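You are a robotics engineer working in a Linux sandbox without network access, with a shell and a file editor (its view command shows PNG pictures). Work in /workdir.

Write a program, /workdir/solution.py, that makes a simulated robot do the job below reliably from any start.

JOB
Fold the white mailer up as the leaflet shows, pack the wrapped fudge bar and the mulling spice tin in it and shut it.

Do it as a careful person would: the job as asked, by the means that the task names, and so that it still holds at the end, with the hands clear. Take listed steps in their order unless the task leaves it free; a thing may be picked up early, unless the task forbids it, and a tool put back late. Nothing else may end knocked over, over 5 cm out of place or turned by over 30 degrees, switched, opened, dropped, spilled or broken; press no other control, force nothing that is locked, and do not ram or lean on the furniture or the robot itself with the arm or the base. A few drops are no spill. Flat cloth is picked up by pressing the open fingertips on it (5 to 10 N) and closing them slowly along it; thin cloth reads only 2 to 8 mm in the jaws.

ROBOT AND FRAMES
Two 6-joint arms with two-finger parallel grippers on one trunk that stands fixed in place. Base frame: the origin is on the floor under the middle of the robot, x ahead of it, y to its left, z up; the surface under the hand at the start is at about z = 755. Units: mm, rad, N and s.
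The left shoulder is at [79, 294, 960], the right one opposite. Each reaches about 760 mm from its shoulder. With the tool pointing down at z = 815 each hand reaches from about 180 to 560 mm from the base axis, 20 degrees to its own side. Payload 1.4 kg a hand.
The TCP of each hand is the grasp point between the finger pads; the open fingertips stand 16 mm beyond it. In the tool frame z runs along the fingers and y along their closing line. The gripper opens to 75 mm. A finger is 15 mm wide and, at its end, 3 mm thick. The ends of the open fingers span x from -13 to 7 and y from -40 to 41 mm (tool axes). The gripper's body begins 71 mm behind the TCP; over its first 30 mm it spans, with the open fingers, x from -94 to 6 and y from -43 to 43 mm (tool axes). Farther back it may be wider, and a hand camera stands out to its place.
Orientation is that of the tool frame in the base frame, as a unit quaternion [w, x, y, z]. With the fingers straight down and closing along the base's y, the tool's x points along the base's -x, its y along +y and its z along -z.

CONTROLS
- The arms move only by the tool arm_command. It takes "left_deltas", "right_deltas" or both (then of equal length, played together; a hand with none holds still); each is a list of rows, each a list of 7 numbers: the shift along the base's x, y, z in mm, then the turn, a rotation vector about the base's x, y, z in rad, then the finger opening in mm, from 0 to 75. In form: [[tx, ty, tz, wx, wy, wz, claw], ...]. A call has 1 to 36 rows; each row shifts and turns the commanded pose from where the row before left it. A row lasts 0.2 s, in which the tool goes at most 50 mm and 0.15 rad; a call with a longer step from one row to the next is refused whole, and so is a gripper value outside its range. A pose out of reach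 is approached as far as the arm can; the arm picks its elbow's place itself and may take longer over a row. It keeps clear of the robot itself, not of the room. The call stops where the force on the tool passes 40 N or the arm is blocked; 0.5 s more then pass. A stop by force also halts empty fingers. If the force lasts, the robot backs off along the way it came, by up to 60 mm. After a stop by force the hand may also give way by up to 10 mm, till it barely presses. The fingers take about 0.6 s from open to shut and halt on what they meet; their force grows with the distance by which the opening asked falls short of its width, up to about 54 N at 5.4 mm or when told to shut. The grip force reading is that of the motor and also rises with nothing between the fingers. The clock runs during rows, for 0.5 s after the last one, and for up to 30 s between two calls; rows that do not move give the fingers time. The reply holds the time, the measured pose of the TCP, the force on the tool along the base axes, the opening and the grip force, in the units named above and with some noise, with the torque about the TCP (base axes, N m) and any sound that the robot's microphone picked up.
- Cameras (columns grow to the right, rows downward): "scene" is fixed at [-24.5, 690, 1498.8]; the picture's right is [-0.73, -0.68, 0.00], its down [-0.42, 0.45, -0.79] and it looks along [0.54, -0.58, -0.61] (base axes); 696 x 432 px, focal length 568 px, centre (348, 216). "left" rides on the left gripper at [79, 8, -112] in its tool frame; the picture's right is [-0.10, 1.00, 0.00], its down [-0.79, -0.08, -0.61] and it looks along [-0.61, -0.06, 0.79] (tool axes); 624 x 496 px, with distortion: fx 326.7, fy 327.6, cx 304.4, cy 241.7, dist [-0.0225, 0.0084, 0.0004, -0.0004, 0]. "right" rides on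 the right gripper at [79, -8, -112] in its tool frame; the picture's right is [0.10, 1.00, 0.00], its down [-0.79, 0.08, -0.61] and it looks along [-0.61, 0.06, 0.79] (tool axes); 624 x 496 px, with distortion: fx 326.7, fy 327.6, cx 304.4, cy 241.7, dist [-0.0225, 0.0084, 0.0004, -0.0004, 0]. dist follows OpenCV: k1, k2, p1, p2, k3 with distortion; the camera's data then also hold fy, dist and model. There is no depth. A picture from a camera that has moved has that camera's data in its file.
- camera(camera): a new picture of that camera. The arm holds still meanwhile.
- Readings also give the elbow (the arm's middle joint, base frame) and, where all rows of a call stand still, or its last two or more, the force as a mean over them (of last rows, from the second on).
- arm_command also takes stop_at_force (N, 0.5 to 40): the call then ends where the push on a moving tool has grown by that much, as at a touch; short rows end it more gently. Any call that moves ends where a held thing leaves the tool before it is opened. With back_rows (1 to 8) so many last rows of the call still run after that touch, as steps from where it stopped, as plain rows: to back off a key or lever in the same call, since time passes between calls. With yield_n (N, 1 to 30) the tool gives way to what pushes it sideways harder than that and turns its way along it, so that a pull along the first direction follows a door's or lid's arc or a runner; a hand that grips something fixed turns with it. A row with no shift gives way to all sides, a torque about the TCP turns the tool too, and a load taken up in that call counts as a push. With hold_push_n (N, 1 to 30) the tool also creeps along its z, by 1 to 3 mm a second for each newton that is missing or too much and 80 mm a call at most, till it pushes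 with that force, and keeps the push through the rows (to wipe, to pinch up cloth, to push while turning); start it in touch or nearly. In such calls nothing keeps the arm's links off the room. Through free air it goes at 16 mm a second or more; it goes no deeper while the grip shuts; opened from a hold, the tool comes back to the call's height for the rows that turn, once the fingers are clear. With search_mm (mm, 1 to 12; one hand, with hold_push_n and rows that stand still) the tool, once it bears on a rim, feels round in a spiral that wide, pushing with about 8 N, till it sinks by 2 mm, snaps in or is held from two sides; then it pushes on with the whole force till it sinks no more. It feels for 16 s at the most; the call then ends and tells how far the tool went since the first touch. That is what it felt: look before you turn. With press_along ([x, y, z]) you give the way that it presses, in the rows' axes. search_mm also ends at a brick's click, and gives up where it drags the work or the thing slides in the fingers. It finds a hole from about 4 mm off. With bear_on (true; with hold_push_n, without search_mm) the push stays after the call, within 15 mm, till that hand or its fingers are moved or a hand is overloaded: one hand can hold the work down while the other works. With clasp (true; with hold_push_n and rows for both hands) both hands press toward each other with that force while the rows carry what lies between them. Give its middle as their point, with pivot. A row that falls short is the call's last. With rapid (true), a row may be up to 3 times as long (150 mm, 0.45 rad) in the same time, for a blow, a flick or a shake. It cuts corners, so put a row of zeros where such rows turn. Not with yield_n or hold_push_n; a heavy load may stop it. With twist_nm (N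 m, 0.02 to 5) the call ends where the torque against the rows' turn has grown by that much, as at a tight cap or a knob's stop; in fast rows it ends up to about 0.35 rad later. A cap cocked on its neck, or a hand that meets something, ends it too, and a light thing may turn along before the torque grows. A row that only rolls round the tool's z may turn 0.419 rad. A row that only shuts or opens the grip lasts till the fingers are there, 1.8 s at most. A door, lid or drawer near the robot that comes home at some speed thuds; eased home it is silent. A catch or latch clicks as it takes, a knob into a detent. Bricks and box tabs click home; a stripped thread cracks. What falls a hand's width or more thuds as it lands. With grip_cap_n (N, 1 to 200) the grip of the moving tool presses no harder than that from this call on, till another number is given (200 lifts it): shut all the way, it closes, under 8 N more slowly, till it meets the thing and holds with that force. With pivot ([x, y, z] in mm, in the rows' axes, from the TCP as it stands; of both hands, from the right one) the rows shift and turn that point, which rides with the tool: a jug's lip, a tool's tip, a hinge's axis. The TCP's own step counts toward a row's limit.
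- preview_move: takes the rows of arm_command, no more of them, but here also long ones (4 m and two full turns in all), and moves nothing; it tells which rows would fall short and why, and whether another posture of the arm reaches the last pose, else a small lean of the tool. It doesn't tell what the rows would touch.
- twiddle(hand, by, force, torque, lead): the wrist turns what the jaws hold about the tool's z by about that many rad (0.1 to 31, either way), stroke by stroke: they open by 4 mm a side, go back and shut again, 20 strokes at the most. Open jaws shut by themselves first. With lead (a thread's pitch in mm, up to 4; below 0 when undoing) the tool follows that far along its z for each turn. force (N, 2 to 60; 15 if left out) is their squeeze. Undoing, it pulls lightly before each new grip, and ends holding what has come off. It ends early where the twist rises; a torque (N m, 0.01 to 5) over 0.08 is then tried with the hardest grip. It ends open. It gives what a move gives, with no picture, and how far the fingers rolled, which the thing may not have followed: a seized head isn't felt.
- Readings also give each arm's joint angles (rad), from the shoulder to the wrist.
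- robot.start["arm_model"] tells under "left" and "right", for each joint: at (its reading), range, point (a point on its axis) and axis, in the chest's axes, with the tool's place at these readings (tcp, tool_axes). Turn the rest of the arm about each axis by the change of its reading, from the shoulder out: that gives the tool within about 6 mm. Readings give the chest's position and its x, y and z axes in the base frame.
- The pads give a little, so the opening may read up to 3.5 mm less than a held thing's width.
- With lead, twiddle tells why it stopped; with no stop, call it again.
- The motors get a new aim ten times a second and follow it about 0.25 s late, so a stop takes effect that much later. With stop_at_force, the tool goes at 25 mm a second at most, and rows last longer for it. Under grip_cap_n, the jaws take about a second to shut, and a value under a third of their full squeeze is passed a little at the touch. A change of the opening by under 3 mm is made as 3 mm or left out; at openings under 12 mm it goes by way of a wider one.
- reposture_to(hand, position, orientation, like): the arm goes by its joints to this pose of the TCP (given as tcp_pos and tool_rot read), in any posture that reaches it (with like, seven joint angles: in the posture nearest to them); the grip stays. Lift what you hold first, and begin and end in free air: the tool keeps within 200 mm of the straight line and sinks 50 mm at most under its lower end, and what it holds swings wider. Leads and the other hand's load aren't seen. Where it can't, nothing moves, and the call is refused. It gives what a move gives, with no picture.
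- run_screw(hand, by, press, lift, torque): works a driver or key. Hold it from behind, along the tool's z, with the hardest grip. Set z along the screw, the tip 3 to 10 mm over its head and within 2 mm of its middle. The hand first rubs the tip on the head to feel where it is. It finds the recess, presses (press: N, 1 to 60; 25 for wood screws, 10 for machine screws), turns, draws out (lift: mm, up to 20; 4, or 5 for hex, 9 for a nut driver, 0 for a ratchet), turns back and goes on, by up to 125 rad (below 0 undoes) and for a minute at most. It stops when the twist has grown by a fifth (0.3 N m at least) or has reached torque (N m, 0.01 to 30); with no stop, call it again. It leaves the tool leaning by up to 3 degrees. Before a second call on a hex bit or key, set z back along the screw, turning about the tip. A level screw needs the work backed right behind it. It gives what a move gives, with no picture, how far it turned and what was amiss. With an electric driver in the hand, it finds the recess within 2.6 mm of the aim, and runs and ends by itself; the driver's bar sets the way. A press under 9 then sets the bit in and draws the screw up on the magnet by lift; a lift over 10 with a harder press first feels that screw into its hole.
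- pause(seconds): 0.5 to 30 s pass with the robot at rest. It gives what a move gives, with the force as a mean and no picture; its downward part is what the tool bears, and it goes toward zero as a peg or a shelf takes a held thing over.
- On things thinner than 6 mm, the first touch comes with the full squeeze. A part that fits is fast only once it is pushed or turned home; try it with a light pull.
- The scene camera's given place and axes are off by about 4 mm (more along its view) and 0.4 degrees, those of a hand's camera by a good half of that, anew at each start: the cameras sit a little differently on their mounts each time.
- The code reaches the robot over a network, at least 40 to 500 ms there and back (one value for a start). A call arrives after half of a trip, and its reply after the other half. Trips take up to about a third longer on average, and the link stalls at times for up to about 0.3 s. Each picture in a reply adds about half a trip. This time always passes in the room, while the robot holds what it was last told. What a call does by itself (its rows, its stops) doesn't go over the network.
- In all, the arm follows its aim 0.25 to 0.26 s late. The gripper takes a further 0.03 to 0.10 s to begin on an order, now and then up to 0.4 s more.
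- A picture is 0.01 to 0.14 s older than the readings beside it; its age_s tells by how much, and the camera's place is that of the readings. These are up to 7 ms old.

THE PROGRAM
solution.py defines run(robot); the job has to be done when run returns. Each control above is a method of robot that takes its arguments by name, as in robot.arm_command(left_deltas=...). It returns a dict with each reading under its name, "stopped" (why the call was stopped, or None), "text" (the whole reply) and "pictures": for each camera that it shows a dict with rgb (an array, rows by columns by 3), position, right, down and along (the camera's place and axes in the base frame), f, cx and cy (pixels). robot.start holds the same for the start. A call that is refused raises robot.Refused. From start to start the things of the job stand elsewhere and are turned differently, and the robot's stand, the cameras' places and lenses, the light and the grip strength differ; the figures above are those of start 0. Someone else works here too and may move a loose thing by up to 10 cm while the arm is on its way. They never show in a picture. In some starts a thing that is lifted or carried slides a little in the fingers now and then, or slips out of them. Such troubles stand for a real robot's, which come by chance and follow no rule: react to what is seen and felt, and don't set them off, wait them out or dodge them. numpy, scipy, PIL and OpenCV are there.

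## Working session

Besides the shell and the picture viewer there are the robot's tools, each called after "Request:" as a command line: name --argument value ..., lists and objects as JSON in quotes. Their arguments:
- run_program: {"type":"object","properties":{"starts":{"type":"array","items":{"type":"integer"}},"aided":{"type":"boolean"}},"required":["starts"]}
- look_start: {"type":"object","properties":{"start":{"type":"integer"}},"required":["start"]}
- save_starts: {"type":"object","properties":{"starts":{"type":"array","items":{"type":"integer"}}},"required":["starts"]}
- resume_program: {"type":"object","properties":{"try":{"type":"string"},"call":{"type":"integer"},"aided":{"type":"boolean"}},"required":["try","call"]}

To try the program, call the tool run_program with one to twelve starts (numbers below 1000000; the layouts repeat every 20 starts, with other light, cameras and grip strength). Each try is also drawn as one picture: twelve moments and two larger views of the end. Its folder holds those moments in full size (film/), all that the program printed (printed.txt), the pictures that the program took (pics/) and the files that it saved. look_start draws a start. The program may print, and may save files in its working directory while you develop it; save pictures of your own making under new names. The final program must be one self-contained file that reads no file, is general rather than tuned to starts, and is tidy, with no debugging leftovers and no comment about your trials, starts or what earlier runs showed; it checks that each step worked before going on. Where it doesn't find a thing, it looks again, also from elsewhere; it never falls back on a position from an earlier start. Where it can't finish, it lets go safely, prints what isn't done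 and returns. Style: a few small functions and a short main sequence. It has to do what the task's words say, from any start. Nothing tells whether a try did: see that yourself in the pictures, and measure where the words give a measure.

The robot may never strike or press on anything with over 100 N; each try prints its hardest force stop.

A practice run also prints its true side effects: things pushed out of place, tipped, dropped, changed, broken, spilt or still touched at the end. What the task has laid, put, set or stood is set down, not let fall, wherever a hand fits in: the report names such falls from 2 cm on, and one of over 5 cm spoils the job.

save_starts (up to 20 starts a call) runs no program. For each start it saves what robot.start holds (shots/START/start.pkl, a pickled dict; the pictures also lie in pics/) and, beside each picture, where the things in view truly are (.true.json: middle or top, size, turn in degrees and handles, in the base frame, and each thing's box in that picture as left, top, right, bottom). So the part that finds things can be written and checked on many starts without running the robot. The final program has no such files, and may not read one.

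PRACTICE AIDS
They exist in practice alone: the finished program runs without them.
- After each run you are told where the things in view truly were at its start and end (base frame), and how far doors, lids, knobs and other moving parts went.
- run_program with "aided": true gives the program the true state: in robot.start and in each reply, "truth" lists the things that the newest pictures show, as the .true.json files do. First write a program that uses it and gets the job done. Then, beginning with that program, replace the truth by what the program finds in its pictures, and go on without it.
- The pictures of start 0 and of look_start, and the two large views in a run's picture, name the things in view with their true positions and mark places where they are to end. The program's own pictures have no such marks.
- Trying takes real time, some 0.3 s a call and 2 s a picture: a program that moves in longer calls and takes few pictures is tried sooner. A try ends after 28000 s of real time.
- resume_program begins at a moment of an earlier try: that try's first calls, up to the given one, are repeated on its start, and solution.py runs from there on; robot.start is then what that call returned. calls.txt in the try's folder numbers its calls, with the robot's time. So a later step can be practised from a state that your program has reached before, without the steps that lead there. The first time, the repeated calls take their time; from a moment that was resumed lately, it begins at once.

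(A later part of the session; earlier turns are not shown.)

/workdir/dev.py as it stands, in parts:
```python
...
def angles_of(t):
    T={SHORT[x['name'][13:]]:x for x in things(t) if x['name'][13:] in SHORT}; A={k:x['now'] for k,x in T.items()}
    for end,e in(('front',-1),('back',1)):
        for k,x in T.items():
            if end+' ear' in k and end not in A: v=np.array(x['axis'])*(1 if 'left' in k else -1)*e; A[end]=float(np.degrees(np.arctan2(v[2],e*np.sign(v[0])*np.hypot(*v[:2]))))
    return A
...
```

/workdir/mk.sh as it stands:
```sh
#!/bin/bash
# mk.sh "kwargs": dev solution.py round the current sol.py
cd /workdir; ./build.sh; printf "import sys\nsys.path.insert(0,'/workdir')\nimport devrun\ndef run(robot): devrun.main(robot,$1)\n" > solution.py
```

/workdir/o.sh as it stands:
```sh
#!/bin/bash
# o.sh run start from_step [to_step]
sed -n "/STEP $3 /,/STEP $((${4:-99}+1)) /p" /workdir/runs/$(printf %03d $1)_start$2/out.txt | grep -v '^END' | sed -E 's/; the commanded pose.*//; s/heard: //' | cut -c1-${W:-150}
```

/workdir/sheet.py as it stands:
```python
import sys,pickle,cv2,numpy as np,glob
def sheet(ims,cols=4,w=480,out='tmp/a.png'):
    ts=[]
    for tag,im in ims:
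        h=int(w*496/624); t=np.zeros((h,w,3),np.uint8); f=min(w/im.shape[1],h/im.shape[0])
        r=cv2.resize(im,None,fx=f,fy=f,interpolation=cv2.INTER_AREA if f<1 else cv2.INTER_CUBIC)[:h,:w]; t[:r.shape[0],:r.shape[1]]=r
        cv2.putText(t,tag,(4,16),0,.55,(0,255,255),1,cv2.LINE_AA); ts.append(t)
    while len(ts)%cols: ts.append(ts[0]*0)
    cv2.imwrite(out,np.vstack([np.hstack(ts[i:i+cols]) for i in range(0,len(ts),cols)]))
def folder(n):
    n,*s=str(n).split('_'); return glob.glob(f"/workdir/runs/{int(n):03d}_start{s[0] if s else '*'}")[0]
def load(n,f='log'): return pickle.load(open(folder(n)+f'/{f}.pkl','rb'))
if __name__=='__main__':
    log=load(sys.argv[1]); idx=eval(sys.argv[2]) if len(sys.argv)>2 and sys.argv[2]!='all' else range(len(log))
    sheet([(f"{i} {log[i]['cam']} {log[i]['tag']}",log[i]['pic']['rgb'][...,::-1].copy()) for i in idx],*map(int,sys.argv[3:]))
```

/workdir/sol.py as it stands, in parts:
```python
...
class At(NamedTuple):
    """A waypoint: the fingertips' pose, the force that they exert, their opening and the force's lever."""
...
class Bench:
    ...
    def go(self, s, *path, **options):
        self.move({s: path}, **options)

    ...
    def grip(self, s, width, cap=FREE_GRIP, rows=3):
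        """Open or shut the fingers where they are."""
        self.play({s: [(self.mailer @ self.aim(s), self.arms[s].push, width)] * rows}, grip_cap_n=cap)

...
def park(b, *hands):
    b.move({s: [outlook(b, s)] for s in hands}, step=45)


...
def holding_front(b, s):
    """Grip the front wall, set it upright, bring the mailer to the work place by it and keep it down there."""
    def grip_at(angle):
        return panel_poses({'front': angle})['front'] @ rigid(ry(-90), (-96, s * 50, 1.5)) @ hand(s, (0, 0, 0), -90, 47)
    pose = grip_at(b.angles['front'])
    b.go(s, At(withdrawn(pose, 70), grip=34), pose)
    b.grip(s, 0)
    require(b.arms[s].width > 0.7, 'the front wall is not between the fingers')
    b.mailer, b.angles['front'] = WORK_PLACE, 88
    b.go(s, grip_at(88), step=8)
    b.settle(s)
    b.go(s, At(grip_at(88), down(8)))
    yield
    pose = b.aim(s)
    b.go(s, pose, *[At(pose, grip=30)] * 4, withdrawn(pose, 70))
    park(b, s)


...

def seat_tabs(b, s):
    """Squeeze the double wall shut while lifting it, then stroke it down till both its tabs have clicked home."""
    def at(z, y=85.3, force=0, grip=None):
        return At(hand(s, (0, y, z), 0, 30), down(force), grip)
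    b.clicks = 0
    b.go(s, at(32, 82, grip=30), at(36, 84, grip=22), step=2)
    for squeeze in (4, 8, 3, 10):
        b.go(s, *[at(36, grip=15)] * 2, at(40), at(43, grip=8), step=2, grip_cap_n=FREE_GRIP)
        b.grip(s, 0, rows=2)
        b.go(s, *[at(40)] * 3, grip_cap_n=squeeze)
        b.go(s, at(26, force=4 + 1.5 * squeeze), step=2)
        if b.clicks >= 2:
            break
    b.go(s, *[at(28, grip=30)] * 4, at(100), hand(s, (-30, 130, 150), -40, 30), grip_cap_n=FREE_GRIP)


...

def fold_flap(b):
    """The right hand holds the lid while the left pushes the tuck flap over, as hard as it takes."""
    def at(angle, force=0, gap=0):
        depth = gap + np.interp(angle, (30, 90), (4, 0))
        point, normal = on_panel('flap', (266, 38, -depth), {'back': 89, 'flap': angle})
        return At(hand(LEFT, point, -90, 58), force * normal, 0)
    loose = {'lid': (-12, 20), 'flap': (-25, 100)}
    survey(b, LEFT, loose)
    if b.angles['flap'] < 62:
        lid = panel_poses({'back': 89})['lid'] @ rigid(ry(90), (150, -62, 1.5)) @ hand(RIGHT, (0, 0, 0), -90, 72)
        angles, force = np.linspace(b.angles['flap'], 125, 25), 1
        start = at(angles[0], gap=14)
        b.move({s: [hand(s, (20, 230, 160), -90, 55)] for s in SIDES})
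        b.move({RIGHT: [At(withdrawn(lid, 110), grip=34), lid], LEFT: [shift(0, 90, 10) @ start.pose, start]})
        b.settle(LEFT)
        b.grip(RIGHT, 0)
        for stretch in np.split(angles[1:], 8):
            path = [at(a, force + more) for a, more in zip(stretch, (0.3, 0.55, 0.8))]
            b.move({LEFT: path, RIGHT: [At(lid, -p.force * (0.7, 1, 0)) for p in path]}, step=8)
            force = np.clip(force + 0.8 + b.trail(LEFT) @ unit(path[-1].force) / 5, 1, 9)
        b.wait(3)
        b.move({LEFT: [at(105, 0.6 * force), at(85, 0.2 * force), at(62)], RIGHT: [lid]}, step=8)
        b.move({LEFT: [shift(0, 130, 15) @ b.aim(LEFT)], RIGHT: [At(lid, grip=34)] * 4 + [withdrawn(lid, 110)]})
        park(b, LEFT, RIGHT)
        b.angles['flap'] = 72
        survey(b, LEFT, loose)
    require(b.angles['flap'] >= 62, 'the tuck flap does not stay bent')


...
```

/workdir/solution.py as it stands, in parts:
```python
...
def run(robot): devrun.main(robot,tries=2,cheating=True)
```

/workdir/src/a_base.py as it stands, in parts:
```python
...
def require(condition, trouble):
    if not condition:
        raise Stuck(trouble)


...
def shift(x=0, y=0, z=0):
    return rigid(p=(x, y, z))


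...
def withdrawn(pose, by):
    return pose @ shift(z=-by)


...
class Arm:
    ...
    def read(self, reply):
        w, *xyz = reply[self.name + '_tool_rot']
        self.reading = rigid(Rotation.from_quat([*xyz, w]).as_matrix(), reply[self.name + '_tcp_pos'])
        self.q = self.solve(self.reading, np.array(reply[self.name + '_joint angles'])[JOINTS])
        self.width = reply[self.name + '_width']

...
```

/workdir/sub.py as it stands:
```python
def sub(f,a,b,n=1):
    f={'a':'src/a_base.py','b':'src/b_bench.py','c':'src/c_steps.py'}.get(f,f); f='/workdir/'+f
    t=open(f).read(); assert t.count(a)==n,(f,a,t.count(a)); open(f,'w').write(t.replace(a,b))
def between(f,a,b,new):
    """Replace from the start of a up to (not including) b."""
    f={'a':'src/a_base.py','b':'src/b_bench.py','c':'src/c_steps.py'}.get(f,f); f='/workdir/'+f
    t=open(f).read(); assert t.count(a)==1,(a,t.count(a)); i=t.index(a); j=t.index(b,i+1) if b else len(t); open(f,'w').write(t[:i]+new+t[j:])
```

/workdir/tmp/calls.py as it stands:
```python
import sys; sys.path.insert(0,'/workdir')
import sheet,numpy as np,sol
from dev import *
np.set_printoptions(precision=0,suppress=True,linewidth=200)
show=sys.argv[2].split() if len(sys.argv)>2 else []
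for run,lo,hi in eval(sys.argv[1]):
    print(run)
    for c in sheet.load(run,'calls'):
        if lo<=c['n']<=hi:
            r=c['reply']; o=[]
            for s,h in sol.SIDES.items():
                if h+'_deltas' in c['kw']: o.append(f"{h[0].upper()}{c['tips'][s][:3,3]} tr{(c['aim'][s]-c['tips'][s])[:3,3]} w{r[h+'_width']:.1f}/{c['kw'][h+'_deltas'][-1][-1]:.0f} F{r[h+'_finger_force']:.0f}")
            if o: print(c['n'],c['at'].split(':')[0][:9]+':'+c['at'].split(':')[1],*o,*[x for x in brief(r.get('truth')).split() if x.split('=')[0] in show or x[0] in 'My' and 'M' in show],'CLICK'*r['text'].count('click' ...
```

```bash
cd /workdir && cat plan.py | head -70; python3 tmp/calls.py "[('63_8',389,402),('63_8',413,425)]" "M RW LW lid"
```

```text
"""Offline clearance and reach checks (development only)."""
import sys; sys.path.insert(0,'/workdir')
import pickle, numpy as np, core as C
from core import *
from scipy.spatial import ConvexHull
np.set_printoptions(precision=1,suppress=True,linewidth=200)
def cyl(x,r,z0,z1): return np.array([(x+r*np.cos(a),r*np.sin(a),z) for a in np.arange(12)*np.pi/6 for z in(z0,z1)])
def box(c,s,R=np.eye(3)): return np.array([(x,y,z) for x in(-1,1) for y in(-1,1) for z in(-1,1)])*np.array(s)/2@R.T+c
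def parts(side,T,w):
    tool=T@rigid(p=-TIP); d={}
    for s in(1,-1):
        d[f'tip{s:+d}']=FINGER_PARTS[0]*(1,s,1)+(0,s*w/2,0); d[f'fin{s:+d}']=FINGER_PARTS[1]*(1,s,1)+(0,s*w/2,0)
    d['body']=box((-44,0,-86),(100,86,30)); d['motor']=cyl(-44,36,-100,-200)
    d['cam']=apply(MOUNT[side],box((8,0,-10),(46,46,28))); d['bracket']=box((30,0,-125),(90,30,20))
    return {k:apply(tool,v) for k,v in d.items()}
def fill(outline,sp=4):
    o=np.array(outline,float); g=np.stack(np.meshgrid(*[np.arange(a,b,sp) for a,b in zip(o.min(0),o.max(0))]),-1).reshape(-1,2)
    e=along_lines(np.vstack([o,o[:1]]),2)[0]; P=np.vstack([g[inside(outline,g)],e,o]); return np.c_[P,np.full(len(P),1.5)]
CLOUD={n:fill(p[3]) for n,p in PANELS.items()}
def dist(hull,P):
    eq=ConvexHull(hull).equations; return (P@eq[:,:3].T+eq[:,3]).max(1).min()
def surf(h):
    H=ConvexHull(h); w=np.array([(a,b,6-a-b) for a in range(7) for b in range(7-a)])/6
    return np.einsum('kj,sjd->skd',w,h[H.simplices]).reshape(-1,3)
def clear(side,T,w,angles,other=None,lim=12,mx=370):
    pp=panel_poses(angles); out=[]; ps=parts(side,T,w)
    for n in PANELS:
        P=apply(pp[n],CLOUD[n])
        if P[:,2].max()<4: continue
        d,k=min((dist(h,P)-1.5,k) for k,h in ps.items())
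        if d<lim: out.append(f'{k}/{n}:{d:.0f}')
    z,k=min((h[:,2].min(),k) for k,h in ps.items() if k[:3]!='tip')
    if z<lim: out.append(f'{k}/table:{z:.0f}')
    plat=box((160-mx-200,0,80),(400,890,46)); d,k=min((dist(plat,surf(h)),k) for k,h in ps.items())
    if d<40: out.append(f'{k}/robot:{d:.0f}')
    if other is not None:
        po=parts(*other); d,k,j=min((dist(h,surf(g)),k,j) for k,h in ps.items() for j,g in po.items())
        if d<60: out.append(f'{k}/other {j}:{d:.0f}')
    return ' '.join(out)
START=pickle.load(open('/workdir/shots/1/start.pkl','rb')); ARMS={s:Arm(s,START) for s in SIDES}
def ik(side,Ts,at=(370,0)):
    a=ARMS[side]; q=np.array([-a.sign*.6,.4,1.6,1.,1.57,-a.sign*.3]); out=[]; cur=a.chain(q)[0]
    for T in Ts:
        g=rigid(p=(*at,TABLE))@T@rigid(p=-TIP); lim=a.limits; miss=0
        try:
            for f in(.25,.5,.75,1): q=a.solve(blend(cur,g,f),q)
            cur=g
        except Stuck: miss=99
        m=np.minimum(q-lim[:,0],lim[:,1]-q)
        out.append(f"q{np.degrees(q).round().astype(int)}"+(f' LIMIT J{m.argmin()+1} {np.degrees(m.min()):.0f}' if m.min()<.12 else '')+(f' MISS {miss:.0f}' if miss>1 else ''))
    return out
63_8
390 fold_wing:1253 L[ 75. 114. 102.] tr[-0. -0.  2.] w0.0/-0 F45 M397,12,2 y1 LW=-3 RW=-1  
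391 fold_wing:1254 L[ 74. 114. 105.] tr[ 1. -0. -1.] w0.0/-0 F45 M397,12,2 y1 LW=-3 RW=-1  
392 fold_wing:1254 L[ 74. 114. 104.] tr[ 1. -0. -0.] w0.0/-0 F45 M397,12,2 y1 LW=-3 RW=-1  
393 fold_wing:1256 L[ 38. 109. 105.] tr[-2. -1. -2.] w10.0/9 F0 M396,12,3 y1 LW=26  
394 fold_wing:1256 L[ 46.  73. 105.] tr[-4. -1. -0.] w46.8/47 F0 M396,12,3 y1 LW=101  
395 fold_wing:1256 L[ 51.  49. 102.] tr[-2. -5.  2.] w17.6/17 F0 M396,11,1 y1 LW=153 lid=-2  
397 fold_wing:1258 L[ 41.  81. 105.] tr[2. 1. 0.] w45.6/47 F0 M396,11,1 y1 LW=90 lid=-1  
398 fold_wing:1259 L[ 39. 163. 103.] tr[ 3. -1.  2.] w45.6/47 F0 M396,11,1 y1 LW=90  
399 fold_wing:1260 L[-12. 150. 189.] tr[ 2. -0.  1.] w0.0/0 F43 M396,11,1 y1 LW=90 lid=-1  
400 holding_f:811 R[ -57. -113.   94.] tr[ 0. -0. -3.] w30.4/30 F0 M396,11,0 y1 LW=90 lid=-1  
401 holding_f:812 R[ -10. -153.  190.] tr[-0.  3. -0.] w0.0/0 F39 M396,11,0 y1 LW=90 lid=-1  
402 fold_wing:1262 L[-11. 150. 190.] tr[ 1. -0.  0.] w0.0/0 F43 M396,11,0 y1 LW=90 lid=-1  
63_8
414 fold_wing:1253 R[  73. -110.   99.] tr[ 0. -4.  5.] w0.0/-0 F40 M396,2,1 y1 LW=90  
415 fold_wing:1254 R[  69. -113.  104.] tr[ 4. -2.  0.] w0.0/-0 F40 M396,2,1 y1 LW=90  
416 fold_wing:1254 R[  80. -114.  108.] tr[-6.  0. -3.] w0.0/-0 F40 M396,2,1 y1 LW=90  
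417 fold_wing:1256 R[  40. -107.  108.] tr[-4.  0. -5.] w12.0/12 F0 M396,2,3 y1 LW=90 RW=13  
418 fold_wing:1256 R[ 64. -78. 112.] tr[-21.   7.  -6.] w47.6/47 F0 M395,2,3 y0 LW=90 lid=6 RW=17  
419 fold_wing:1256 R[ 60. -47. 108.] tr[-11.   4.  -3.] w17.6/17 F0 M395,1,3 y0 LW=90 lid=4 RW=21  
421 fold_wing:1258 R[ 56. -81. 114.] tr[-14.  -2.  -9.] w48.0/47 F0 M390,-3,4 y-3 LW=90 lid=6 RW=13  
422 fold_wing:1259 R[  46. -165.  104.] tr[-3.  2.  1.] w48.0/47 F0 M391,-2,2 y-2 LW=90 lid=2 RW=11  
423 fold_wing:1260 R[  -6. -150.  192.] tr[-4.  0. -2.] w0.0/0 F45 M391,-2,2 y-2 LW=90 lid=2 RW=11  
424 holding_f:811 L[-61. 109.  90.] tr[ 2. -0.  1.] w30.4/30 F0 M392,-2,0 y-1 LW=90 lid=1 RW=11  
425 holding_f:812 L[-12. 154. 186.] tr[ 2. -4.  4.] w0.0/0 F40 M392,-2,0 y-1 LW=90 lid=1 RW=11  
```

```bash
cd /workdir && cat > tmp/ed.py <<'EOF'
import sys; sys.path.insert(0,'/workdir')
from sub import *
sub('c',"b.go(s, At(withdrawn(pose, 70), grip=34), pose)\n    b.grip(s, 0)\n    require(b.arms[s].width > 0.7","b.go(s, At(shift(-20, s * 80, 110) @ pose, grip=30), withdrawn(pose, 50), pose)\n    b.grip(s, 0)\n    require(b.arms[s].width > 0.7")
sub('c',"""    b.go(s, pose, *[At(pose, grip=30)] * 4, withdrawn(pose, 70))
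    park(b, s)""","""    b.go(s, pose, *[At(pose, grip=30)] * 4, withdrawn(pose, 50), shift(-20, s * 80, 110) @ pose)
    park(b, s)""")
EOF
python3 tmp/ed.py; ./mk.sh "tries=1,resume=[('63_8',14),('63_3',14),('63_1',14)],steps=1,snap=('fold_wing',),rows=3,cams=('own','scene'),show='M RW lid'"
```

```text
(no output)
```

Request:
resume_program --try "063_start8" --call 403 --aided true

```text
start 8: the program ran to its end; ended at 794 s after 82 calls; force stops 0; side effects: none; picture: runs/064_start8/film.png
truly, at the start (base frame, mm): white mailer middle [275.0, 30.0, 756.0], turned -90.0 degrees; wrapped fudge bar middle [434.0, 368.0, 764.0], turned 168.0 degrees; white mailer inside top [279.0, 30.0, 758.0], turned -90.0 degrees; mulling spice tin middle [404.0, -239.0, 764.0], turned -93.0 degrees; white mailer right outer wall middle [275.0, -89.0, 756.0], turned to -0.0 degrees (shut 90.0, open 0.0); white mailer left outer wall middle [275.0, 149.0, 756.0], turned to -0.0 degrees (shut 90.0, open 0.0); white mailer left wall top middle [275.0, 183.0, 756.0], turned to 0.0 degrees (shut 90.0, open 0.0); white mailer right wall top middle [275.0, -123.0, 756.0], turned to 0.0 degrees (shut 90.0, open 0.0); white mailer left inner wall middle [275.0, 216.0, 756.0], turned to 0.0 degrees (shut 90.0, open 0.0); white mailer left back ear middle [358.0, 139.0, 756.0], turned to 0.0 degrees (shut 90.0, open 0.0); white mailer right front ear middle [192.0, -79.0, 756.0], turned to -0.0 degrees (shut 90.0, open 0.0); white mailer right back ear middle [358.0, -79.0, 756.0], turned to 0.0 degrees (shut 90.0, open 0.0); white mailer right inner wall middle [275.0, -156.0, 756.0], turned to 0.0 degrees (shut 90.0, open 0.0); white mailer left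 front ear middle [192.0, 139.0, 756.0], turned to -0.0 degrees (shut 90.0, open 0.0); white mailer front wall middle [191.0, 30.0, 756.0], turned to 0.0 degrees (shut 90.0, open 0.0); white mailer back wall middle [360.0, 30.0, 756.0], turned to -0.0 degrees (shut 90.0, open 0.0)
truly, at the end (base frame, mm): white mailer middle [396.0, 4.0, 756.0], turned -89.0 degrees; wrapped fudge bar middle [394.0, 36.0, 767.0], turned -179.0 degrees; white mailer inside top [400.0, 4.0, 758.0], turned -89.0 degrees; mulling spice tin middle [396.0, -25.0, 767.0], turned 1.0 degrees; white mailer left lid wing middle [427.0, 82.0, 871.0], turned to 89.7 degrees (shut 90.0, open 0.0); white mailer right lid wing middle [430.0, -72.0, 871.0], turned to 91.2 degrees (shut 90.0, open 0.0); white mailer left wall top middle [394.0, 90.0, 818.0], turned to 80.9 degrees (shut 90.0, open 0.0); white mailer tuck flap middle [426.0, 5.0, 930.0], turned to 74.2 degrees (shut 90.0, open 0.0); white mailer right wall top middle [397.0, -81.0, 818.0], turned to 79.8 degrees (shut 90.0, open 0.0); white mailer left outer wall middle [394.0, 93.0, 787.0], turned to 89.6 degrees (shut 90.0, open 0.0); white mailer left inner wall middle [394.0, 86.0, 789.0], turned to 98.3 degrees (shut 90.0, open 0.0); white mailer lid middle [451.0, 5.0, 870.0], turned to -1.0 degrees (shut 90.0, open 0.0); white mailer right outer wall middle [397.0, -84.0, 787.0], turned to 89.6 degrees (shut 90.0, open 0.0); white mailer left front ear middle [363.0, 89.0, 786.0], turned to 89.5 degrees (shut 90.0, open 0.0); white mailer right inner wall middle [397.0, -77.0, 789.0], turned to 99.4 degrees (shut 90.0, open 0.0); white mailer right front ear middle [366.0, -81.0, 786.0], turned to 89.5 degrees (shut 90.0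, open 0.0)
truly, parts that move: white mailer right outer wall turns from 90 (shut) to 0 (open) degrees: -0 at the start, -2.4 to 90 on the way, 89.6 at the end; white mailer left outer wall turns from 90 (shut) to 0 (open) degrees: -0 at the start, -0 to 90 on the way, 89.6 at the end; white mailer left wall top turns from 90 (shut) to 0 (open) degrees: 0 at the start, -0.2 to 95.1 on the way, 80.9 at the end; white mailer right wall top turns from 90 (shut) to 0 (open) degrees: 0 at the start, -0.9 to 89.3 on the way, 79.8 at the end; white mailer left inner wall turns from 90 (shut) to 0 (open) degrees: 0 at the start, 0 to 111 on the way, 98.3 at the end; white mailer left back ear turns from 90 (shut) to 0 (open) degrees: 0 at the start, -29.3 to 151.8 on the way, 89.5 at the end; white mailer right front ear turns from 90 (shut) to 0 (open) degrees: -0 at the start, -23 to 147 on the way, 89.5 at the end; white mailer right back ear turns from 90 (shut) to 0 (open) degrees: 0 at the start, -29.3 to 154.2 on the way, 89.5 at the end
all done
```

```bash
cd /workdir; ./o.sh 64 8 14; cat sheet.py | head -30
```

```text
STEP 14 fold the right wing call 403 t740 real0
   ~0 fold_wing:1270 L[-10. 150. 190.] tr[-2.  1. -0.] w0/0 | M396,11,0 lid=-1
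 #2 407 fold_wing:1270 L 0.79 0.79 M387,10,0 d-1,-0 err-9,-1,-1 h-2
   ~3 fold_wing:1272 R[ -10. -150.  190.] tr[ 1.  0. -1.] w0/0 | M396,4,1 lid=-1
 #5 415 fold_wing:1272 R 0.86 M387,-4,0 d2,-4 err-9,-8,-1 h2 lid=-1/-1 RW=-1/-0
   ~6 fold_wing:1275 R[   4. -183.  166.] tr[-1.  1. -2.] w0/0 | M396,4,1 lid=-1
   ~8 fold_wing:1275 R[  33. -209.  131.] tr[ 2. -1. -2.] w0/0 | M396,4,1 lid=-1
   ~10 fold_wing:1275 R[  74. -174.  104.] tr[-1.  1. -2.] w0/0 | M396,4,1 lid=-1
   ~12 fold_wing:1275 R[  74. -114.  104.] tr[-1.  1.  1.] w0/-0 | M396,4,1 lid=-1
   ~14 fold_wing:1276 R[  74. -114.  104.] tr[ 2. -0. -1.] w0/-0 | M396,4,1 lid=-1
   ~16 fold_wing:1276 R[  74. -114.  104.] tr[ 2.  0. -0.] w0/-0 | M396,4,1 lid=-1
   ~18 fold_wing:1278 R[  57. -114.  104.] tr[ 3. -1. -0.] w0/0 | M396,4,1 RW=1
   ~20 fold_wing:1278 R[  49. -114.  104.] tr[ 1. -1. -1.] w0/0 | M396,4,1 lid=2 RW=6
   ~22 fold_wing:1278 R[  36. -107.  103.] tr[-3.  1. -4.] w12/12 | M395,4,3 lid=6 RW=16
   ~24 fold_wing:1278 R[ 42. -98. 103.] tr[ 1.  1. -2.] w45/45 | M394,3,3 lid=5 RW=46
   ~26 fold_wing:1278 R[ 42. -83. 105.] tr[ 2.  0. -2.] w48/47 | M395,4,2 lid=2 RW=82
   ~28 fold_wing:1278 R[ 43. -71. 105.] tr[-0.  1. -2.] w48/47 | M395,4,2 lid=1 RW=103
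   ~30 fold_wing:1278 R[ 45. -58. 105.] tr[-3.  5. -1.] w41/41 | M395,4,1 RW=127
   ~32 fold_wing:1278 R[ 49. -44. 105.] tr[ 3.  3. -1.] w17/17 | M396,5,1 lid=-1 RW=154
   ~34 fold_wing:1280 R[ 44. -55. 103.] tr[-0. -1. -3.] w46/46 | M396,5,1 lid=-1 RW=127
   ~36 fold_wing:1280 R[ 43. -66. 104.] tr[ 3. -1. -1.] w46/48 | M396,5,1 lid=-1 RW=112
   ~38 fold_wing:1280 R[ 43. -82. 105.] tr[ 2. -0.  0.] w46/47 | M396,5,1 lid=-1 RW=91
   ~40 fold_wing:1281 R[  43. -162.  105.] tr[ 1. -0. -5.] w46/47 | M396,5,1 lid=-1 RW=91
   ~42 fold_wing:1282 R[  23. -158.  137.] tr[ 3. -1. -1.] w0/0 | M396,5,1 lid=-1 RW=91
   ~44 fold_wing:1282 R[  10. -155.  158.] tr[ 1. -1. -2.] w0/0 | M396,5,1 lid=-1 RW=91
   ~46 fold_wing:1282 R[ -10. -150.  190.] tr[ 0. -1. -2.] w0/0 | M396,5,1 lid=-1 RW=91
   ~48 fold_wing:1284 R[ -10. -150.  190.] tr[ 0. -2. -2.] w0/0 | M396,4,0 lid=-1 RW=91
 #50 485 fold_wing:1284 R 0.85 M387,-2,1 d0,2 err-9,-6,-0 h3 lid=-2/-1 RW=89/91
import sys,pickle,cv2,numpy as np,glob
def sheet(ims,cols=4,w=480,out='tmp/a.png'):
    ts=[]
    for tag,im in ims:
        h=int(w*496/624); t=np.zeros((h,w,3),np.uint8); f=min(w/im.shape[1],h/im.shape[0])
        r=cv2.resize(im,None,fx=f,fy=f,interpolation=cv2.INTER_AREA if f<1 else cv2.INTER_CUBIC)[:h,:w]; t[:r.shape[0],:r.shape[1]]=r
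        cv2.putText(t,tag,(4,16),0,.55,(0,255,255),1,cv2.LINE_AA); ts.append(t)
    while len(ts)%cols: ts.append(ts[0]*0)
    cv2.imwrite(out,np.vstack([np.hstack(ts[i:i+cols]) for i in range(0,len(ts),cols)]))
def folder(n):
    n,*s=str(n).split('_'); return glob.glob(f"/workdir/runs/{int(n):03d}_start{s[0] if s else '*'}")[0]
def load(n,f='log'): return pickle.load(open(folder(n)+f'/{f}.pkl','rb'))
if __name__=='__main__':
    log=load(sys.argv[1]); idx=eval(sys.argv[2]) if len(sys.argv)>2 and sys.argv[2]!='all' else range(len(log))
    sheet([(f"{i} {log[i]['cam']} {log[i]['tag']}",log[i]['pic']['rgb'][...,::-1].copy()) for i in idx],*map(int,sys.argv[3:]))
```

```bash
cd /workdir && python3 sheet.py 64_8 "[16,20,22,24,26,32]" 3 480
```

```text
(no output)
```

View /workdir/tmp/a.png

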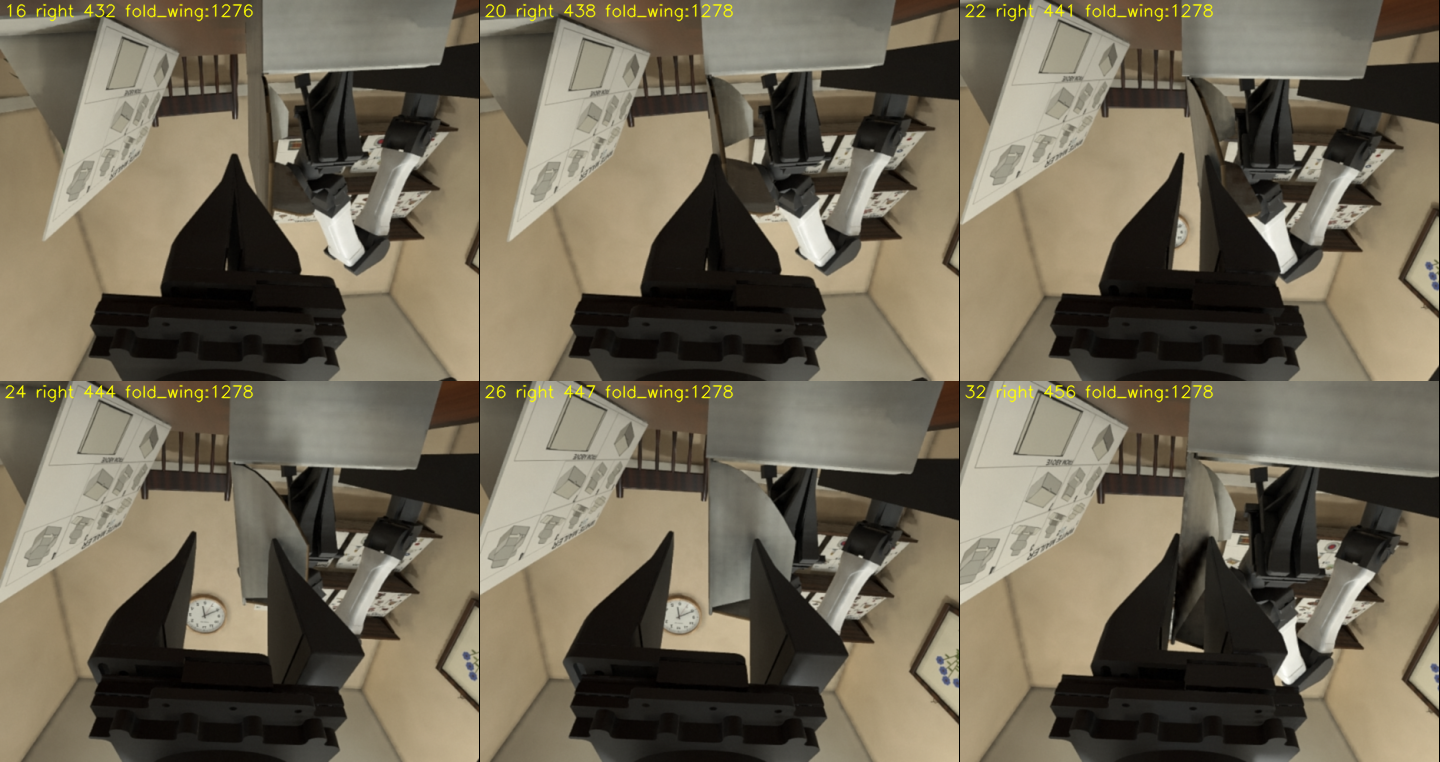

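```bash
cd /workdir && ./o.sh 63 0 12 12; python3 - <<'EOF'
import sys; sys.path.insert(0,'/workdir')
import subprocess,re
for r in ('0','1','3','8'):
    t=open(f'runs/063_start{r}/out.txt').read(); a=int(re.search(r'STEP 12 .* call (\d+)',t)[1])
    print(subprocess.run(['python3','tmp/calls.py',f"[('63_{r}',{a+3},{a+16})]","M flap lid"],capture_output=True,text=True).stdout.replace('fold_flap','') if r in '03' else '',end='')
EOF
```

```text
STEP 12 fold the tuck flap call 378 t814 real1532
 #62 380 fold_flap:1215 L 221/377 M389,4,-2 d0,4 err-2,6,1 h-2 lid=-1/-1 flap=-0/-0
 #63 399 fold_flap:1233 L 157/344 M392,7,-2 d3,3 err-4,6,1 h-4 lid=-1/-1 flap=30/30
Trouble: the tuck flap does not stay bent
 #64 403 fold_flap:1215 L 148/344 M393,8,-1 d1,2 err-3,7,2 h-5 lid=-1/-1 flap=30/30
 #65 422 fold_flap:1233 L 181/368 M396,12,-1 d3,4 err-6,7,1 h-6 lid=-0/-0 flap=71/71
STEP 13 fold the left wing call 422 t891 real1677
63_0
381 :1220 L[ 20. 230. 160.] tr[ 0. -0.  0.] w0.0/0 F42 R[  19. -231.  161.] tr[ 1.  1. -1.] w0.0/0 F42 M391,-2,0 y-3  
382 :1221 L[ 74.  40. 200.] tr[ 4. -2. 13.] w0.0/0 F41 R[ 58. -61. 102.] tr[-3. -1. -5.] w33.9/34 F0 M391,-1,0 y-3 lid=-1  
383 :1222 L[ 77.  37. 215.] tr[ 1.  1. -2.] w0.0/0 F41 M391,-1,0 y-3 lid=-1  
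384 :1222 L[ 74.  37. 212.] tr[3. 1. 1.] w0.0/0 F41 M391,-1,0 y-3 lid=-1  
385 :1223 R[ 56. -62. 100.] tr[-1. -0. -3.] w2.2/0 F54 M392,-1,0 y-3 lid=-1  
386 :1226 L[ 52.  39. 210.] tr[-1. -1.  4.] w0.0/0 F42 R[ 61. -61. 101.] tr[-5. -1. -3.] w2.2/0 F54 M395,0,1 y-2 flap=8 lid=1  
387 :1226 L[ 43.  41. 208.] tr[-5. -3.  2.] w0.0/0 F42 R[ 61. -60. 100.] tr[-6. -2. -3.] w2.2/0 F54 M396,1,1 y-1 flap=15 lid=2  
388 :1226 L[ 37.  41. 205.] tr[-10.  -3.  -2.] w0.0/0 F41 R[ 62. -59. 101.] tr[-6. -3. -4.] w2.2/0 F53 M397,2,1 y-1 flap=18 lid=2  
389 :1226 L[ -2.  45. 171.] tr[20. -7. 22.] w0.0/0 F42 R[ 61. -59. 101.] tr[-5. -3. -3.] w2.2/0 F54 M396,2,0 y-1 flap=86 lid=2  
390 :1226 L[  4.  45. 164.] tr[ 8. -7. 16.] w0.0/0 F41 R[ 60. -59. 101.] tr[-4. -3. -3.] w2.2/0 F54 M396,2,1 y-2 flap=41  
391 :1226 L[  7.  45. 155.] tr[ 4. -7. 12.] w0.0/0 F41 R[ 59. -59. 101.] tr[-3. -3. -3.] w2.2/0 F54 M395,2,1 y-2 flap=40  
392 :1226 L[ 11.  45. 147.] tr[ 2. -7.  8.] w0.0/0 F42 R[ 58. -59. 101.] tr[-3. -3. -3.] w2.2/0 F54 M395,2,0 y-3 flap=36 lid=-1  
393 :1226 L[ 21.  42. 141.] tr[-3. -4.  2.] w0.0/0 F42 R[ 59. -59. 100.] tr[-3. -3. -3.] w2.2/0 F54 M395,2,1 y-3 flap=27 lid=-1  
63_3
335 :1220 L[ 21. 231. 162.] tr[-1. -1. -2.] w0.0/0 F34 R[  23. -232.  161.] tr[-3.  2. -1.] w0.0/0 F36 M387,-7,0 y-2  
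336 :1221 L[ 83.  37. 215.] tr[-1.  1. -4.] w0.0/0 F35 R[ 58. -61. 102.] tr[-2. -1. -5.] w34.0/34 F0 M387,-7,0 y-2 flap=-6 lid=-1  
337 :1222 L[ 83.  38. 211.] tr[-1. -0.  0.] w0.0/0 F34 M387,-7,0 y-2 flap=-6 lid=-1  
338 :1222 L[ 81.  38. 209.] tr[ 0. -0.  2.] w0.0/0 F35 M387,-7,0 y-2 flap=-6 lid=-1  
339 :1223 R[ 57. -61. 100.] tr[-1. -1. -3.] w2.0/0 F50 M388,-7,0 y-1 flap=-6  
340 :1226 L[ 54.  38. 210.] tr[ 0. -0.  3.] w0.0/0 F35 R[ 60. -62. 101.] tr[-4.  0. -3.] w2.0/0 F50 M391,-7,1 y-1 flap=8 lid=1  
341 :1226 L[ 45.  39. 209.] tr[-3. -1.  2.] w0.0/0 F34 R[ 60. -61. 100.] tr[-4. -1. -3.] w2.2/0 F50 M391,-6,1 y0 flap=14 lid=2  
342 :1226 L[ 39.  39. 207.] tr[-10.  -1.  -3.] w0.0/0 F34 R[ 60. -61. 101.] tr[-4. -1. -3.] w2.2/0 F50 M391,-6,1 y0 flap=18 lid=2  
343 :1226 L[ 12.  40. 185.] tr[ 8. -2. 10.] w0.0/0 F35 R[ 60. -60. 101.] tr[-4. -2. -3.] w2.2/0 F50 M392,-6,0 y1 flap=65 lid=3  
344 :1226 L[  3.  41. 171.] tr[10. -3. 11.] w0.0/0 F35 R[ 60. -60. 100.] tr[-4. -2. -3.] w2.0/0 F50 M393,-5,1 y0 flap=85 lid=2  
345 :1226 L[ 11.  38. 166.] tr[ 0. -0.  2.] w0.0/0 F35 R[ 59. -59. 100.] tr[-3. -3. -3.] w2.0/0 F50 M393,-5,0 y0 flap=91 lid=2  
346 :1226 L[ 13.  39. 151.] tr[ 0. -1.  4.] w0.0/0 F34 R[ 58. -59. 101.] tr[-3. -3. -3.] w2.0/0 F50 M392,-5,0 y-1 flap=111 lid=2  
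347 :1226 L[ 20.  39. 141.] tr[-2. -1.  2.] w0.0/0 F35 R[ 58. -59. 101.] tr[-3. -3. -3.] w2.0/0 F50 M393,-5,0 y-1 flap=125 lid=1  
```

```bash
cd /workdir && ./o.sh 63 5 8 8 | head -20; python3 tmp/calls.py "[('63_5',243,268),('63_3',228,246)]" "M LO LT LI LBE LFE back front" | sed 's/seat_tabs/st/'
```

```text
STEP 8 lock the left side wall call 231 t491 real799
 #41 233 lock_side:1067 R 370/445 M382,14,4 d1,-2 err-2,-1,1 h4 front=74/74 back=67/67
 #42 241 lock_side:1069 L 247/387 M386,5,0 d1,5 err0,0,0 h-1 front=88/88 back=68/68
 #43 247 lock_side:1072 L 217/364 M389,7,0 d2,1 err3,3,1 h0 front=88/88 back=88/88
Trouble: the left tabs have not clicked
 #44 279 lock_side:1067 R 275/419 M385,0,-0 d-4,-7 err-4,-3,1 h4 front=87/87 back=84/84
 #45 287 lock_side:1069 L 172/272 M387,2,-0 d2,2 err1,1,1 h0 front=88/88 back=84/84
Trouble: the left tabs have not clicked
63_5
243 right_bac:1025 L[38. 86. 46.] tr[-0.  0. -1.] w2.6/0 F21 M386,4,0 y-1 back=66 front=88 LBE=89 LFE=84  
244 right_bac:1026 L[22. 85. 38.] tr[-0.  0. -2.] w2.6/0 F21 M386,4,0 y-1 back=88 front=88 LBE=90 LFE=84  
245 right_bac:1027 L[-30. 127. 152.] tr[ 0.  3. -2.] w34.5/34 F0 M386,4,1 y-1 back=88 front=88 LBE=88 LFE=84  
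246 lock_side:1072 L[ -9. 214. 204.] tr[-1.  1.  1.] w74.5/75 F0 M386,4,1 y-1 back=88 front=88 LBE=88 LFE=84  
248 roll_side:1042 L[  0. 247.  11.] tr[-0. -2. -1.] w0.0/0 F38 M386,4,1 y-1 back=88 front=88  
249 roll_side:1043 L[ -2. 245.   8.] tr[2. 0. 2.] w0.0/0 F37 M386,4,1 y-1 back=88 front=88  
250 roll_side:1043 L[  1. 245.  12.] tr[-1.  0. -2.] w0.0/0 F38 M386,4,1 y-1 back=88 front=88  
251 roll_side:1044 R[-57. -67.  49.] tr[-2.  3. -1.] w2.6/0 F50 M388,-2,14 y-1 back=88 front=88  
252 roll_side:1045 L[  4. 203.  28.] tr[-4. -2. -4.] w0.0/0 F38 M388,-2,14 y-1 back=88 front=88 LBE=88  
253 roll_side:1046 R[-59. -60.  43.] tr[-0.  3.  0.] w2.6/0 F50 M388,-1,1 y-1 back=87 front=88 LBE=88 LFE=84 LI=5 LO=10 LT=6  
254 roll_side:1047 L[ 4. 74. 32.] tr[-4.  7. -2.] w40.0/39 F1 M388,-1,0 y-1 back=87 front=88 LBE=89 LFE=89 LI=58 LO=88 LT=88  
255 st:1055 L[ 2. 77. 38.] tr[-2.  7. -2.] w20.6/22 F2 M388,0,2 y-1 back=87 front=89 LBE=89 LFE=89 LI=63 LO=89 LT=97  
256 st:1057 L[ 1. 82. 41.] tr[-1.  4.  2.] w8.8/8 F21 M388,0,2 y0 back=86 front=89 LBE=90 LFE=90 LI=111 LO=90 LT=69  
257 st:1058 L[ 1. 82. 41.] tr[-1.  3.  2.] w8.8/0 F21 M388,1,2 y0 back=86 front=89 LBE=90 LFE=90 LI=111 LO=90 LT=69  
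258 st:1059 L[ 1. 83. 40.] tr[-1.  2.  0.] w8.8/0 F21 M388,1,2 y0 back=86 front=89 LBE=90 LFE=90 LI=111 LO=90 LT=69  
259 st:1060 L[-1. 83. 35.] tr[ 1.  2. -9.] w8.8/0 F21 M388,1,0 y0 back=86 front=87 LBE=90 LFE=90 LI=110 LO=90 LT=70  
260 st:1057 L[-1. 83. 40.] tr[1. 2. 3.] w8.8/8 F23 M388,1,1 y-1 back=86 front=88 LBE=90 LFE=90 LI=112 LO=90 LT=68  
261 st:1058 L[-1. 84. 40.] tr[1. 2. 3.] w8.8/0 F23 M388,1,1 y-1 back=86 front=88 LBE=90 LFE=90 LI=112 LO=90 LT=68  
262 st:1059 L[-2. 84. 39.] tr[2. 2. 1.] w8.8/0 F23 M388,1,1 y-1 back=86 front=88 LBE=90 LFE=90 LI=112 LO=90 LT=68  
263 st:1060 L[-4. 84. 33.] tr[ 4.  1. -7.] w8.8/0 F23 M388,1,0 y0 back=86 front=87 LBE=90 LFE=90 LI=107 LO=90 LT=73  
264 st:1057 L[-3. 84. 39.] tr[3. 1. 4.] w8.8/8 F24 M388,2,2 y-1 back=86 front=88 LBE=90 LFE=90 LI=111 LO=90 LT=69  
265 st:1058 L[-3. 84. 40.] tr[3. 1. 3.] w8.8/0 F24 M389,2,2 y-1 back=86 front=88 LBE=90 LFE=90 LI=111 LO=90 LT=69  
266 st:1059 L[-4. 85. 38.] tr[4. 1. 2.] w8.8/0 F24 M389,2,2 y-1 back=86 front=88 LBE=90 LFE=90 LI=111 LO=90 LT=69  
267 st:1060 L[-5. 84. 34.] tr[ 5.  1. -8.] w8.8/0 F24 M389,2,0 y-1 back=86 front=87 LBE=90 LFE=90 LI=111 LO=90 LT=69  
268 st:1057 L[-2. 85. 39.] tr[2. 0. 4.] w8.7/8 F31 M389,2,2 y-1 back=86 front=88 LBE=90 LFE=90 LI=111 LO=90 LT=69  
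63_3
229 right_bac:1024 L[34. 85. 47.] tr[ 2.  1. -3.] w34.2/34 F0 M390,0,0 y-1 back=69 front=88 LBE=89 LFE=88  
230 right_bac:1025 L[32. 86. 45.] tr[3. 0. 0.] w2.6/0 F22 M390,0,0 y-1 back=68 front=88 LBE=88 LFE=88  
231 right_bac:1026 L[19. 85. 37.] tr[ 2.  1. -1.] w2.6/0 F21 M390,0,0 y-1 back=88 front=88 LBE=89 LFE=88  
232 right_bac:1027 L[-30. 130. 152.] tr[ 0.  0. -2.] w34.5/34 F0 M390,0,1 y-1 back=85 front=88 LBE=89 LFE=88  
233 lock_side:1072 L[-11. 216. 205.] tr[ 1. -1.  0.] w74.5/75 F0 M390,0,1 y-1 back=85 front=88 LBE=89 LFE=88  
235 roll_side:1042 L[ -1. 244.  10.] tr[1. 1. 0.] w0.0/0 F38 M390,0,1 y-1 back=85 front=88  
236 roll_side:1043 L[ -3. 244.   7.] tr[3. 1. 3.] w0.0/0 F38 M390,0,1 y-1 back=85 front=88  
237 roll_side:1043 L[ -0. 245.   9.] tr[ 0. -0.  1.] w0.0/0 F38 M390,0,1 y-1 back=85 front=88  
238 roll_side:1044 R[-59. -63.  49.] tr[-1. -1. -1.] w2.6/0 F50 M388,0,14 y0 back=84 front=88  
239 roll_side:1045 L[  1. 204.  25.] tr[-1. -2. -1.] w0.0/0 F38 M388,0,14 y0 back=84 front=87 LBE=89  
240 roll_side:1046 R[-62. -58.  43.] tr[2. 0. 1.] w2.6/0 F49 M388,-1,1 y-1 back=84 front=88 LBE=89 LFE=88 LI=5 LO=10 LT=6  
241 roll_side:1047 L[ 2. 76. 34.] tr[-2.  5. -4.] w39.6/39 F0 M388,-1,0 y-1 back=85 front=88 LBE=89 LFE=89 LI=54 LO=88 LT=90  
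242 st:1055 L[ 1. 79. 37.] tr[-1.  5. -1.] w20.2/22 F2 M388,-1,2 y-1 back=85 front=90 LBE=89 LFE=89 LI=67 LO=89 LT=95  
243 st:1057 L[-0. 86. 39.] tr[ 0. -1.  4.] w8.7/8 F34 M387,1,1 y0 back=84 front=87 LBE=90 LFE=90 LI=110 LO=90 LT=70  
244 st:1058 L[-1. 86. 39.] tr[ 1. -1.  4.] w8.7/0 F34 M386,2,1 y0 back=84 front=87 LBE=90 LFE=90 LI=110 LO=90 LT=70  
245 st:1059 L[-1. 86. 38.] tr[ 1. -1.  2.] w8.7/0 F33 M387,1,1 y0 back=84 front=87 LBE=90 LFE=90 LI=110 LO=90 LT=70  
246 st:1060 L[-3. 85. 34.] tr[ 3. -0. -8.] w8.7/0 F34 M386,1,0 y0 back=84 front=87 LBE=90 LFE=90 LI=110 LO=90 LT=70  
```

```bash
cd /workdir && python3 - <<'EOF'
import sys; sys.path.insert(0,'/workdir')
import sheet,numpy as np,sol
from dev import *
np.set_printoptions(precision=1,suppress=True,linewidth=200)
def pr(run,lo,hi,keys):
  print(run)
  for c in sheet.load(run,'calls'):
    if lo<=c['n']<=hi:
        r=c['reply']; A=angles_of(r['truth'])
        print(c['n'],*[f"{h[0]} F{np.array(r[h+'_wrist_force'])} lead{c['push'][s][0]}" for s,h in sol.SIDES.items()],*[f"{k}={A.get(k,np.nan):.1f}" for k in keys])
pr('63_3',339,347,('flap','lid','back'))
pr('64_8',430,452,('right wing','lid','back'))
pr('63_8',416,421,('right wing','lid','back'))
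pr('63_8',392,395,('left wing','lid','back'))
EOF
```

```text
63_3
339 l F[3.3 0.3 0. ] lead[0. 0. 0.] r F[-0.4 -1.3  2.7] lead[0. 0. 0.] flap=-5.5 lid=-0.2 back=89.2
340 l F[2.6 0.4 0.4] lead[-1.8  0.  -0.3] r F[-2.4 -0.9 -0.5] lead[ 1.2 -0.   0. ] flap=8.4 lid=1.1 back=89.3
341 l F[ 6.5 -0.2  1.1] lead[-2.2  0.  -1.1] r F[-3.3  0.3  0.5] lead[ 1.5 -0.   0. ] flap=13.8 lid=2.3 back=89.5
342 l F[8.3 0.6 2.8] lead[-2.7  0.  -2.5] r F[-1.6 -0.4 -1.4] lead[ 1.9 -0.   0. ] flap=18.0 lid=2.4 back=89.8
343 l F[ 4.  -0.2  4.6] lead[-3.3  0.1 -5.4] r F[ 0.6 -0.6 -1. ] lead[ 2.3 -0.   0. ] flap=65.4 lid=2.9 back=89.8
344 l F[0.9 1.4 4.6] lead[-1.2  0.  -4.6] r F[-2.2  1.   0.5] lead[ 0.9 -0.   0. ] flap=85.1 lid=2.3 back=89.9
345 l F[1.2 0.6 4.2] lead[ 0.1 -0.  -2.9] r F[1.  0.2 1.1] lead[-0.  0.  0.] flap=91.0 lid=2.1 back=89.9
346 l F[-0.8  0.6  4.2] lead[ 1.  -0.  -3.2] r F[ 3.3  0.6 -0.3] lead[-0.7  0.   0. ] flap=110.7 lid=1.9 back=89.9
347 l F[-3.7  0.6  2.4] lead[ 1.9 -0.  -2.8] r F[ 2.8 -0.2  2.6] lead[-1.3  0.   0. ] flap=125.3 lid=1.1 back=89.9
64_8
431 l F[ 0.8 -0.1 10.2] lead[ 0.  0. -8.] r F[ 0.3 -0.4 -1.1] lead[0. 0. 0.] right wing=-0.5 lid=-0.8 back=89.8
434 l F[ 0.5  0.2 10.4] lead[ 0.  0. -8.] r F[ 1.8 -2.  -0.2] lead[-0.3  0.1 -0. ] right wing=0.8 lid=-0.5 back=89.8
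437 l F[ 2.4  0.3 11.5] lead[ 0.  0. -8.] r F[ 3.2 -1.7 -0.7] lead[-0.9  0.3 -0. ] right wing=6.4 lid=1.5 back=90.0
440 l F[ 0.1  1.3 12. ] lead[ 0.  0. -8.] r F[ 4.  -3.1 -0.9] lead[-1.3  1.2 -0.1] right wing=15.9 lid=5.9 back=91.3
443 l F[ 1.2  2.1 11.2] lead[ 0.  0. -8.] r F[ 4.7 -5.2 -1.4] lead[-0.9  1.7 -0. ] right wing=46.3 lid=5.3 back=91.3
446 l F[-0.2  1.5 10.3] lead[ 0.  0. -8.] r F[ 2.3 -2.4 -1.8] lead[-0.2  2.2 -0. ] right wing=81.8 lid=2.0 back=nan
449 l F[ 1.6  1.2 10.8] lead[ 0.  0. -8.] r F[ 2.1 -2.8 -0.9] lead[ 0.5  2.4 -0. ] right wing=103.2 lid=1.0 back=nan
452 l F[ 1.5  0.6 10.7] lead[ 0.  0. -8.] r F[-0.8 -3.5  1.1] lead[ 0.7  1.1 -0. ] right wing=127.1 lid=0.0 back=90.7
63_8
416 l F[ 0.7  1.3 11.3] lead[ 0.  0. -8.] r F[-4.8  0.7  1.3] lead[0. 0. 0.] right wing=-0.5 lid=nan back=89.8
417 l F[ 0.3  2.3 11.8] lead[ 0.  0. -8.] r F[ 4.3 -3.4 -0.5] lead[-1.3  1.2 -0.1] right wing=13.3 lid=nan back=94.0
418 l F[-0.5  1.7 13. ] lead[ 0.  0. -8.] r F[ 5.1 -2.8  0.3] lead[ 0.5  2.4 -0. ] right wing=16.9 lid=6.4 back=94.0
419 l F[ 0.8  0.7 10.9] lead[ 0.  0. -8.] r F[-2.5 -1.3  0.5] lead[0. 0. 0.] right wing=20.6 lid=4.2 back=93.4
420 l F[-0.2  0.8 11.8] lead[ 0.  0. -8.] r F[-1.3 -1.2  0.1] lead[0. 0. 0.] right wing=20.4 lid=4.2 back=93.4
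421 l F[ 0.8  1.1 11.7] lead[ 0.  0. -8.] r F[1.5 1.7 1.2] lead[0. 0. 0.] right wing=12.6 lid=5.9 back=94.6
63_8
392 l F[-1.8 -1.1  1.5] lead[0. 0. 0.] r F[0.5 0.7 8.5] lead[ 0.  0. -8.] left wing=-2.8 lid=nan back=91.1
393 l F[2.8 3.5 0.4] lead[-1.3 -1.2 -0.1] r F[ 0.2  0.  11.1] lead[ 0.  0. -8.] left wing=26.3 lid=nan back=93.4
394 l F[ 1.3  4.  -0.4] lead[ 0.5 -2.4 -0. ] r F[ 0.1 -0.7  9.8] lead[ 0.  0. -8.] left wing=101.0 lid=0.3 back=93.4
395 l F[ 1.3  3.4 -0.1] lead[0. 0. 0.] r F[-0.1  1.2  8.9] lead[ 0.  0. -8.] left wing=152.8 lid=-1.8 back=90.0
```

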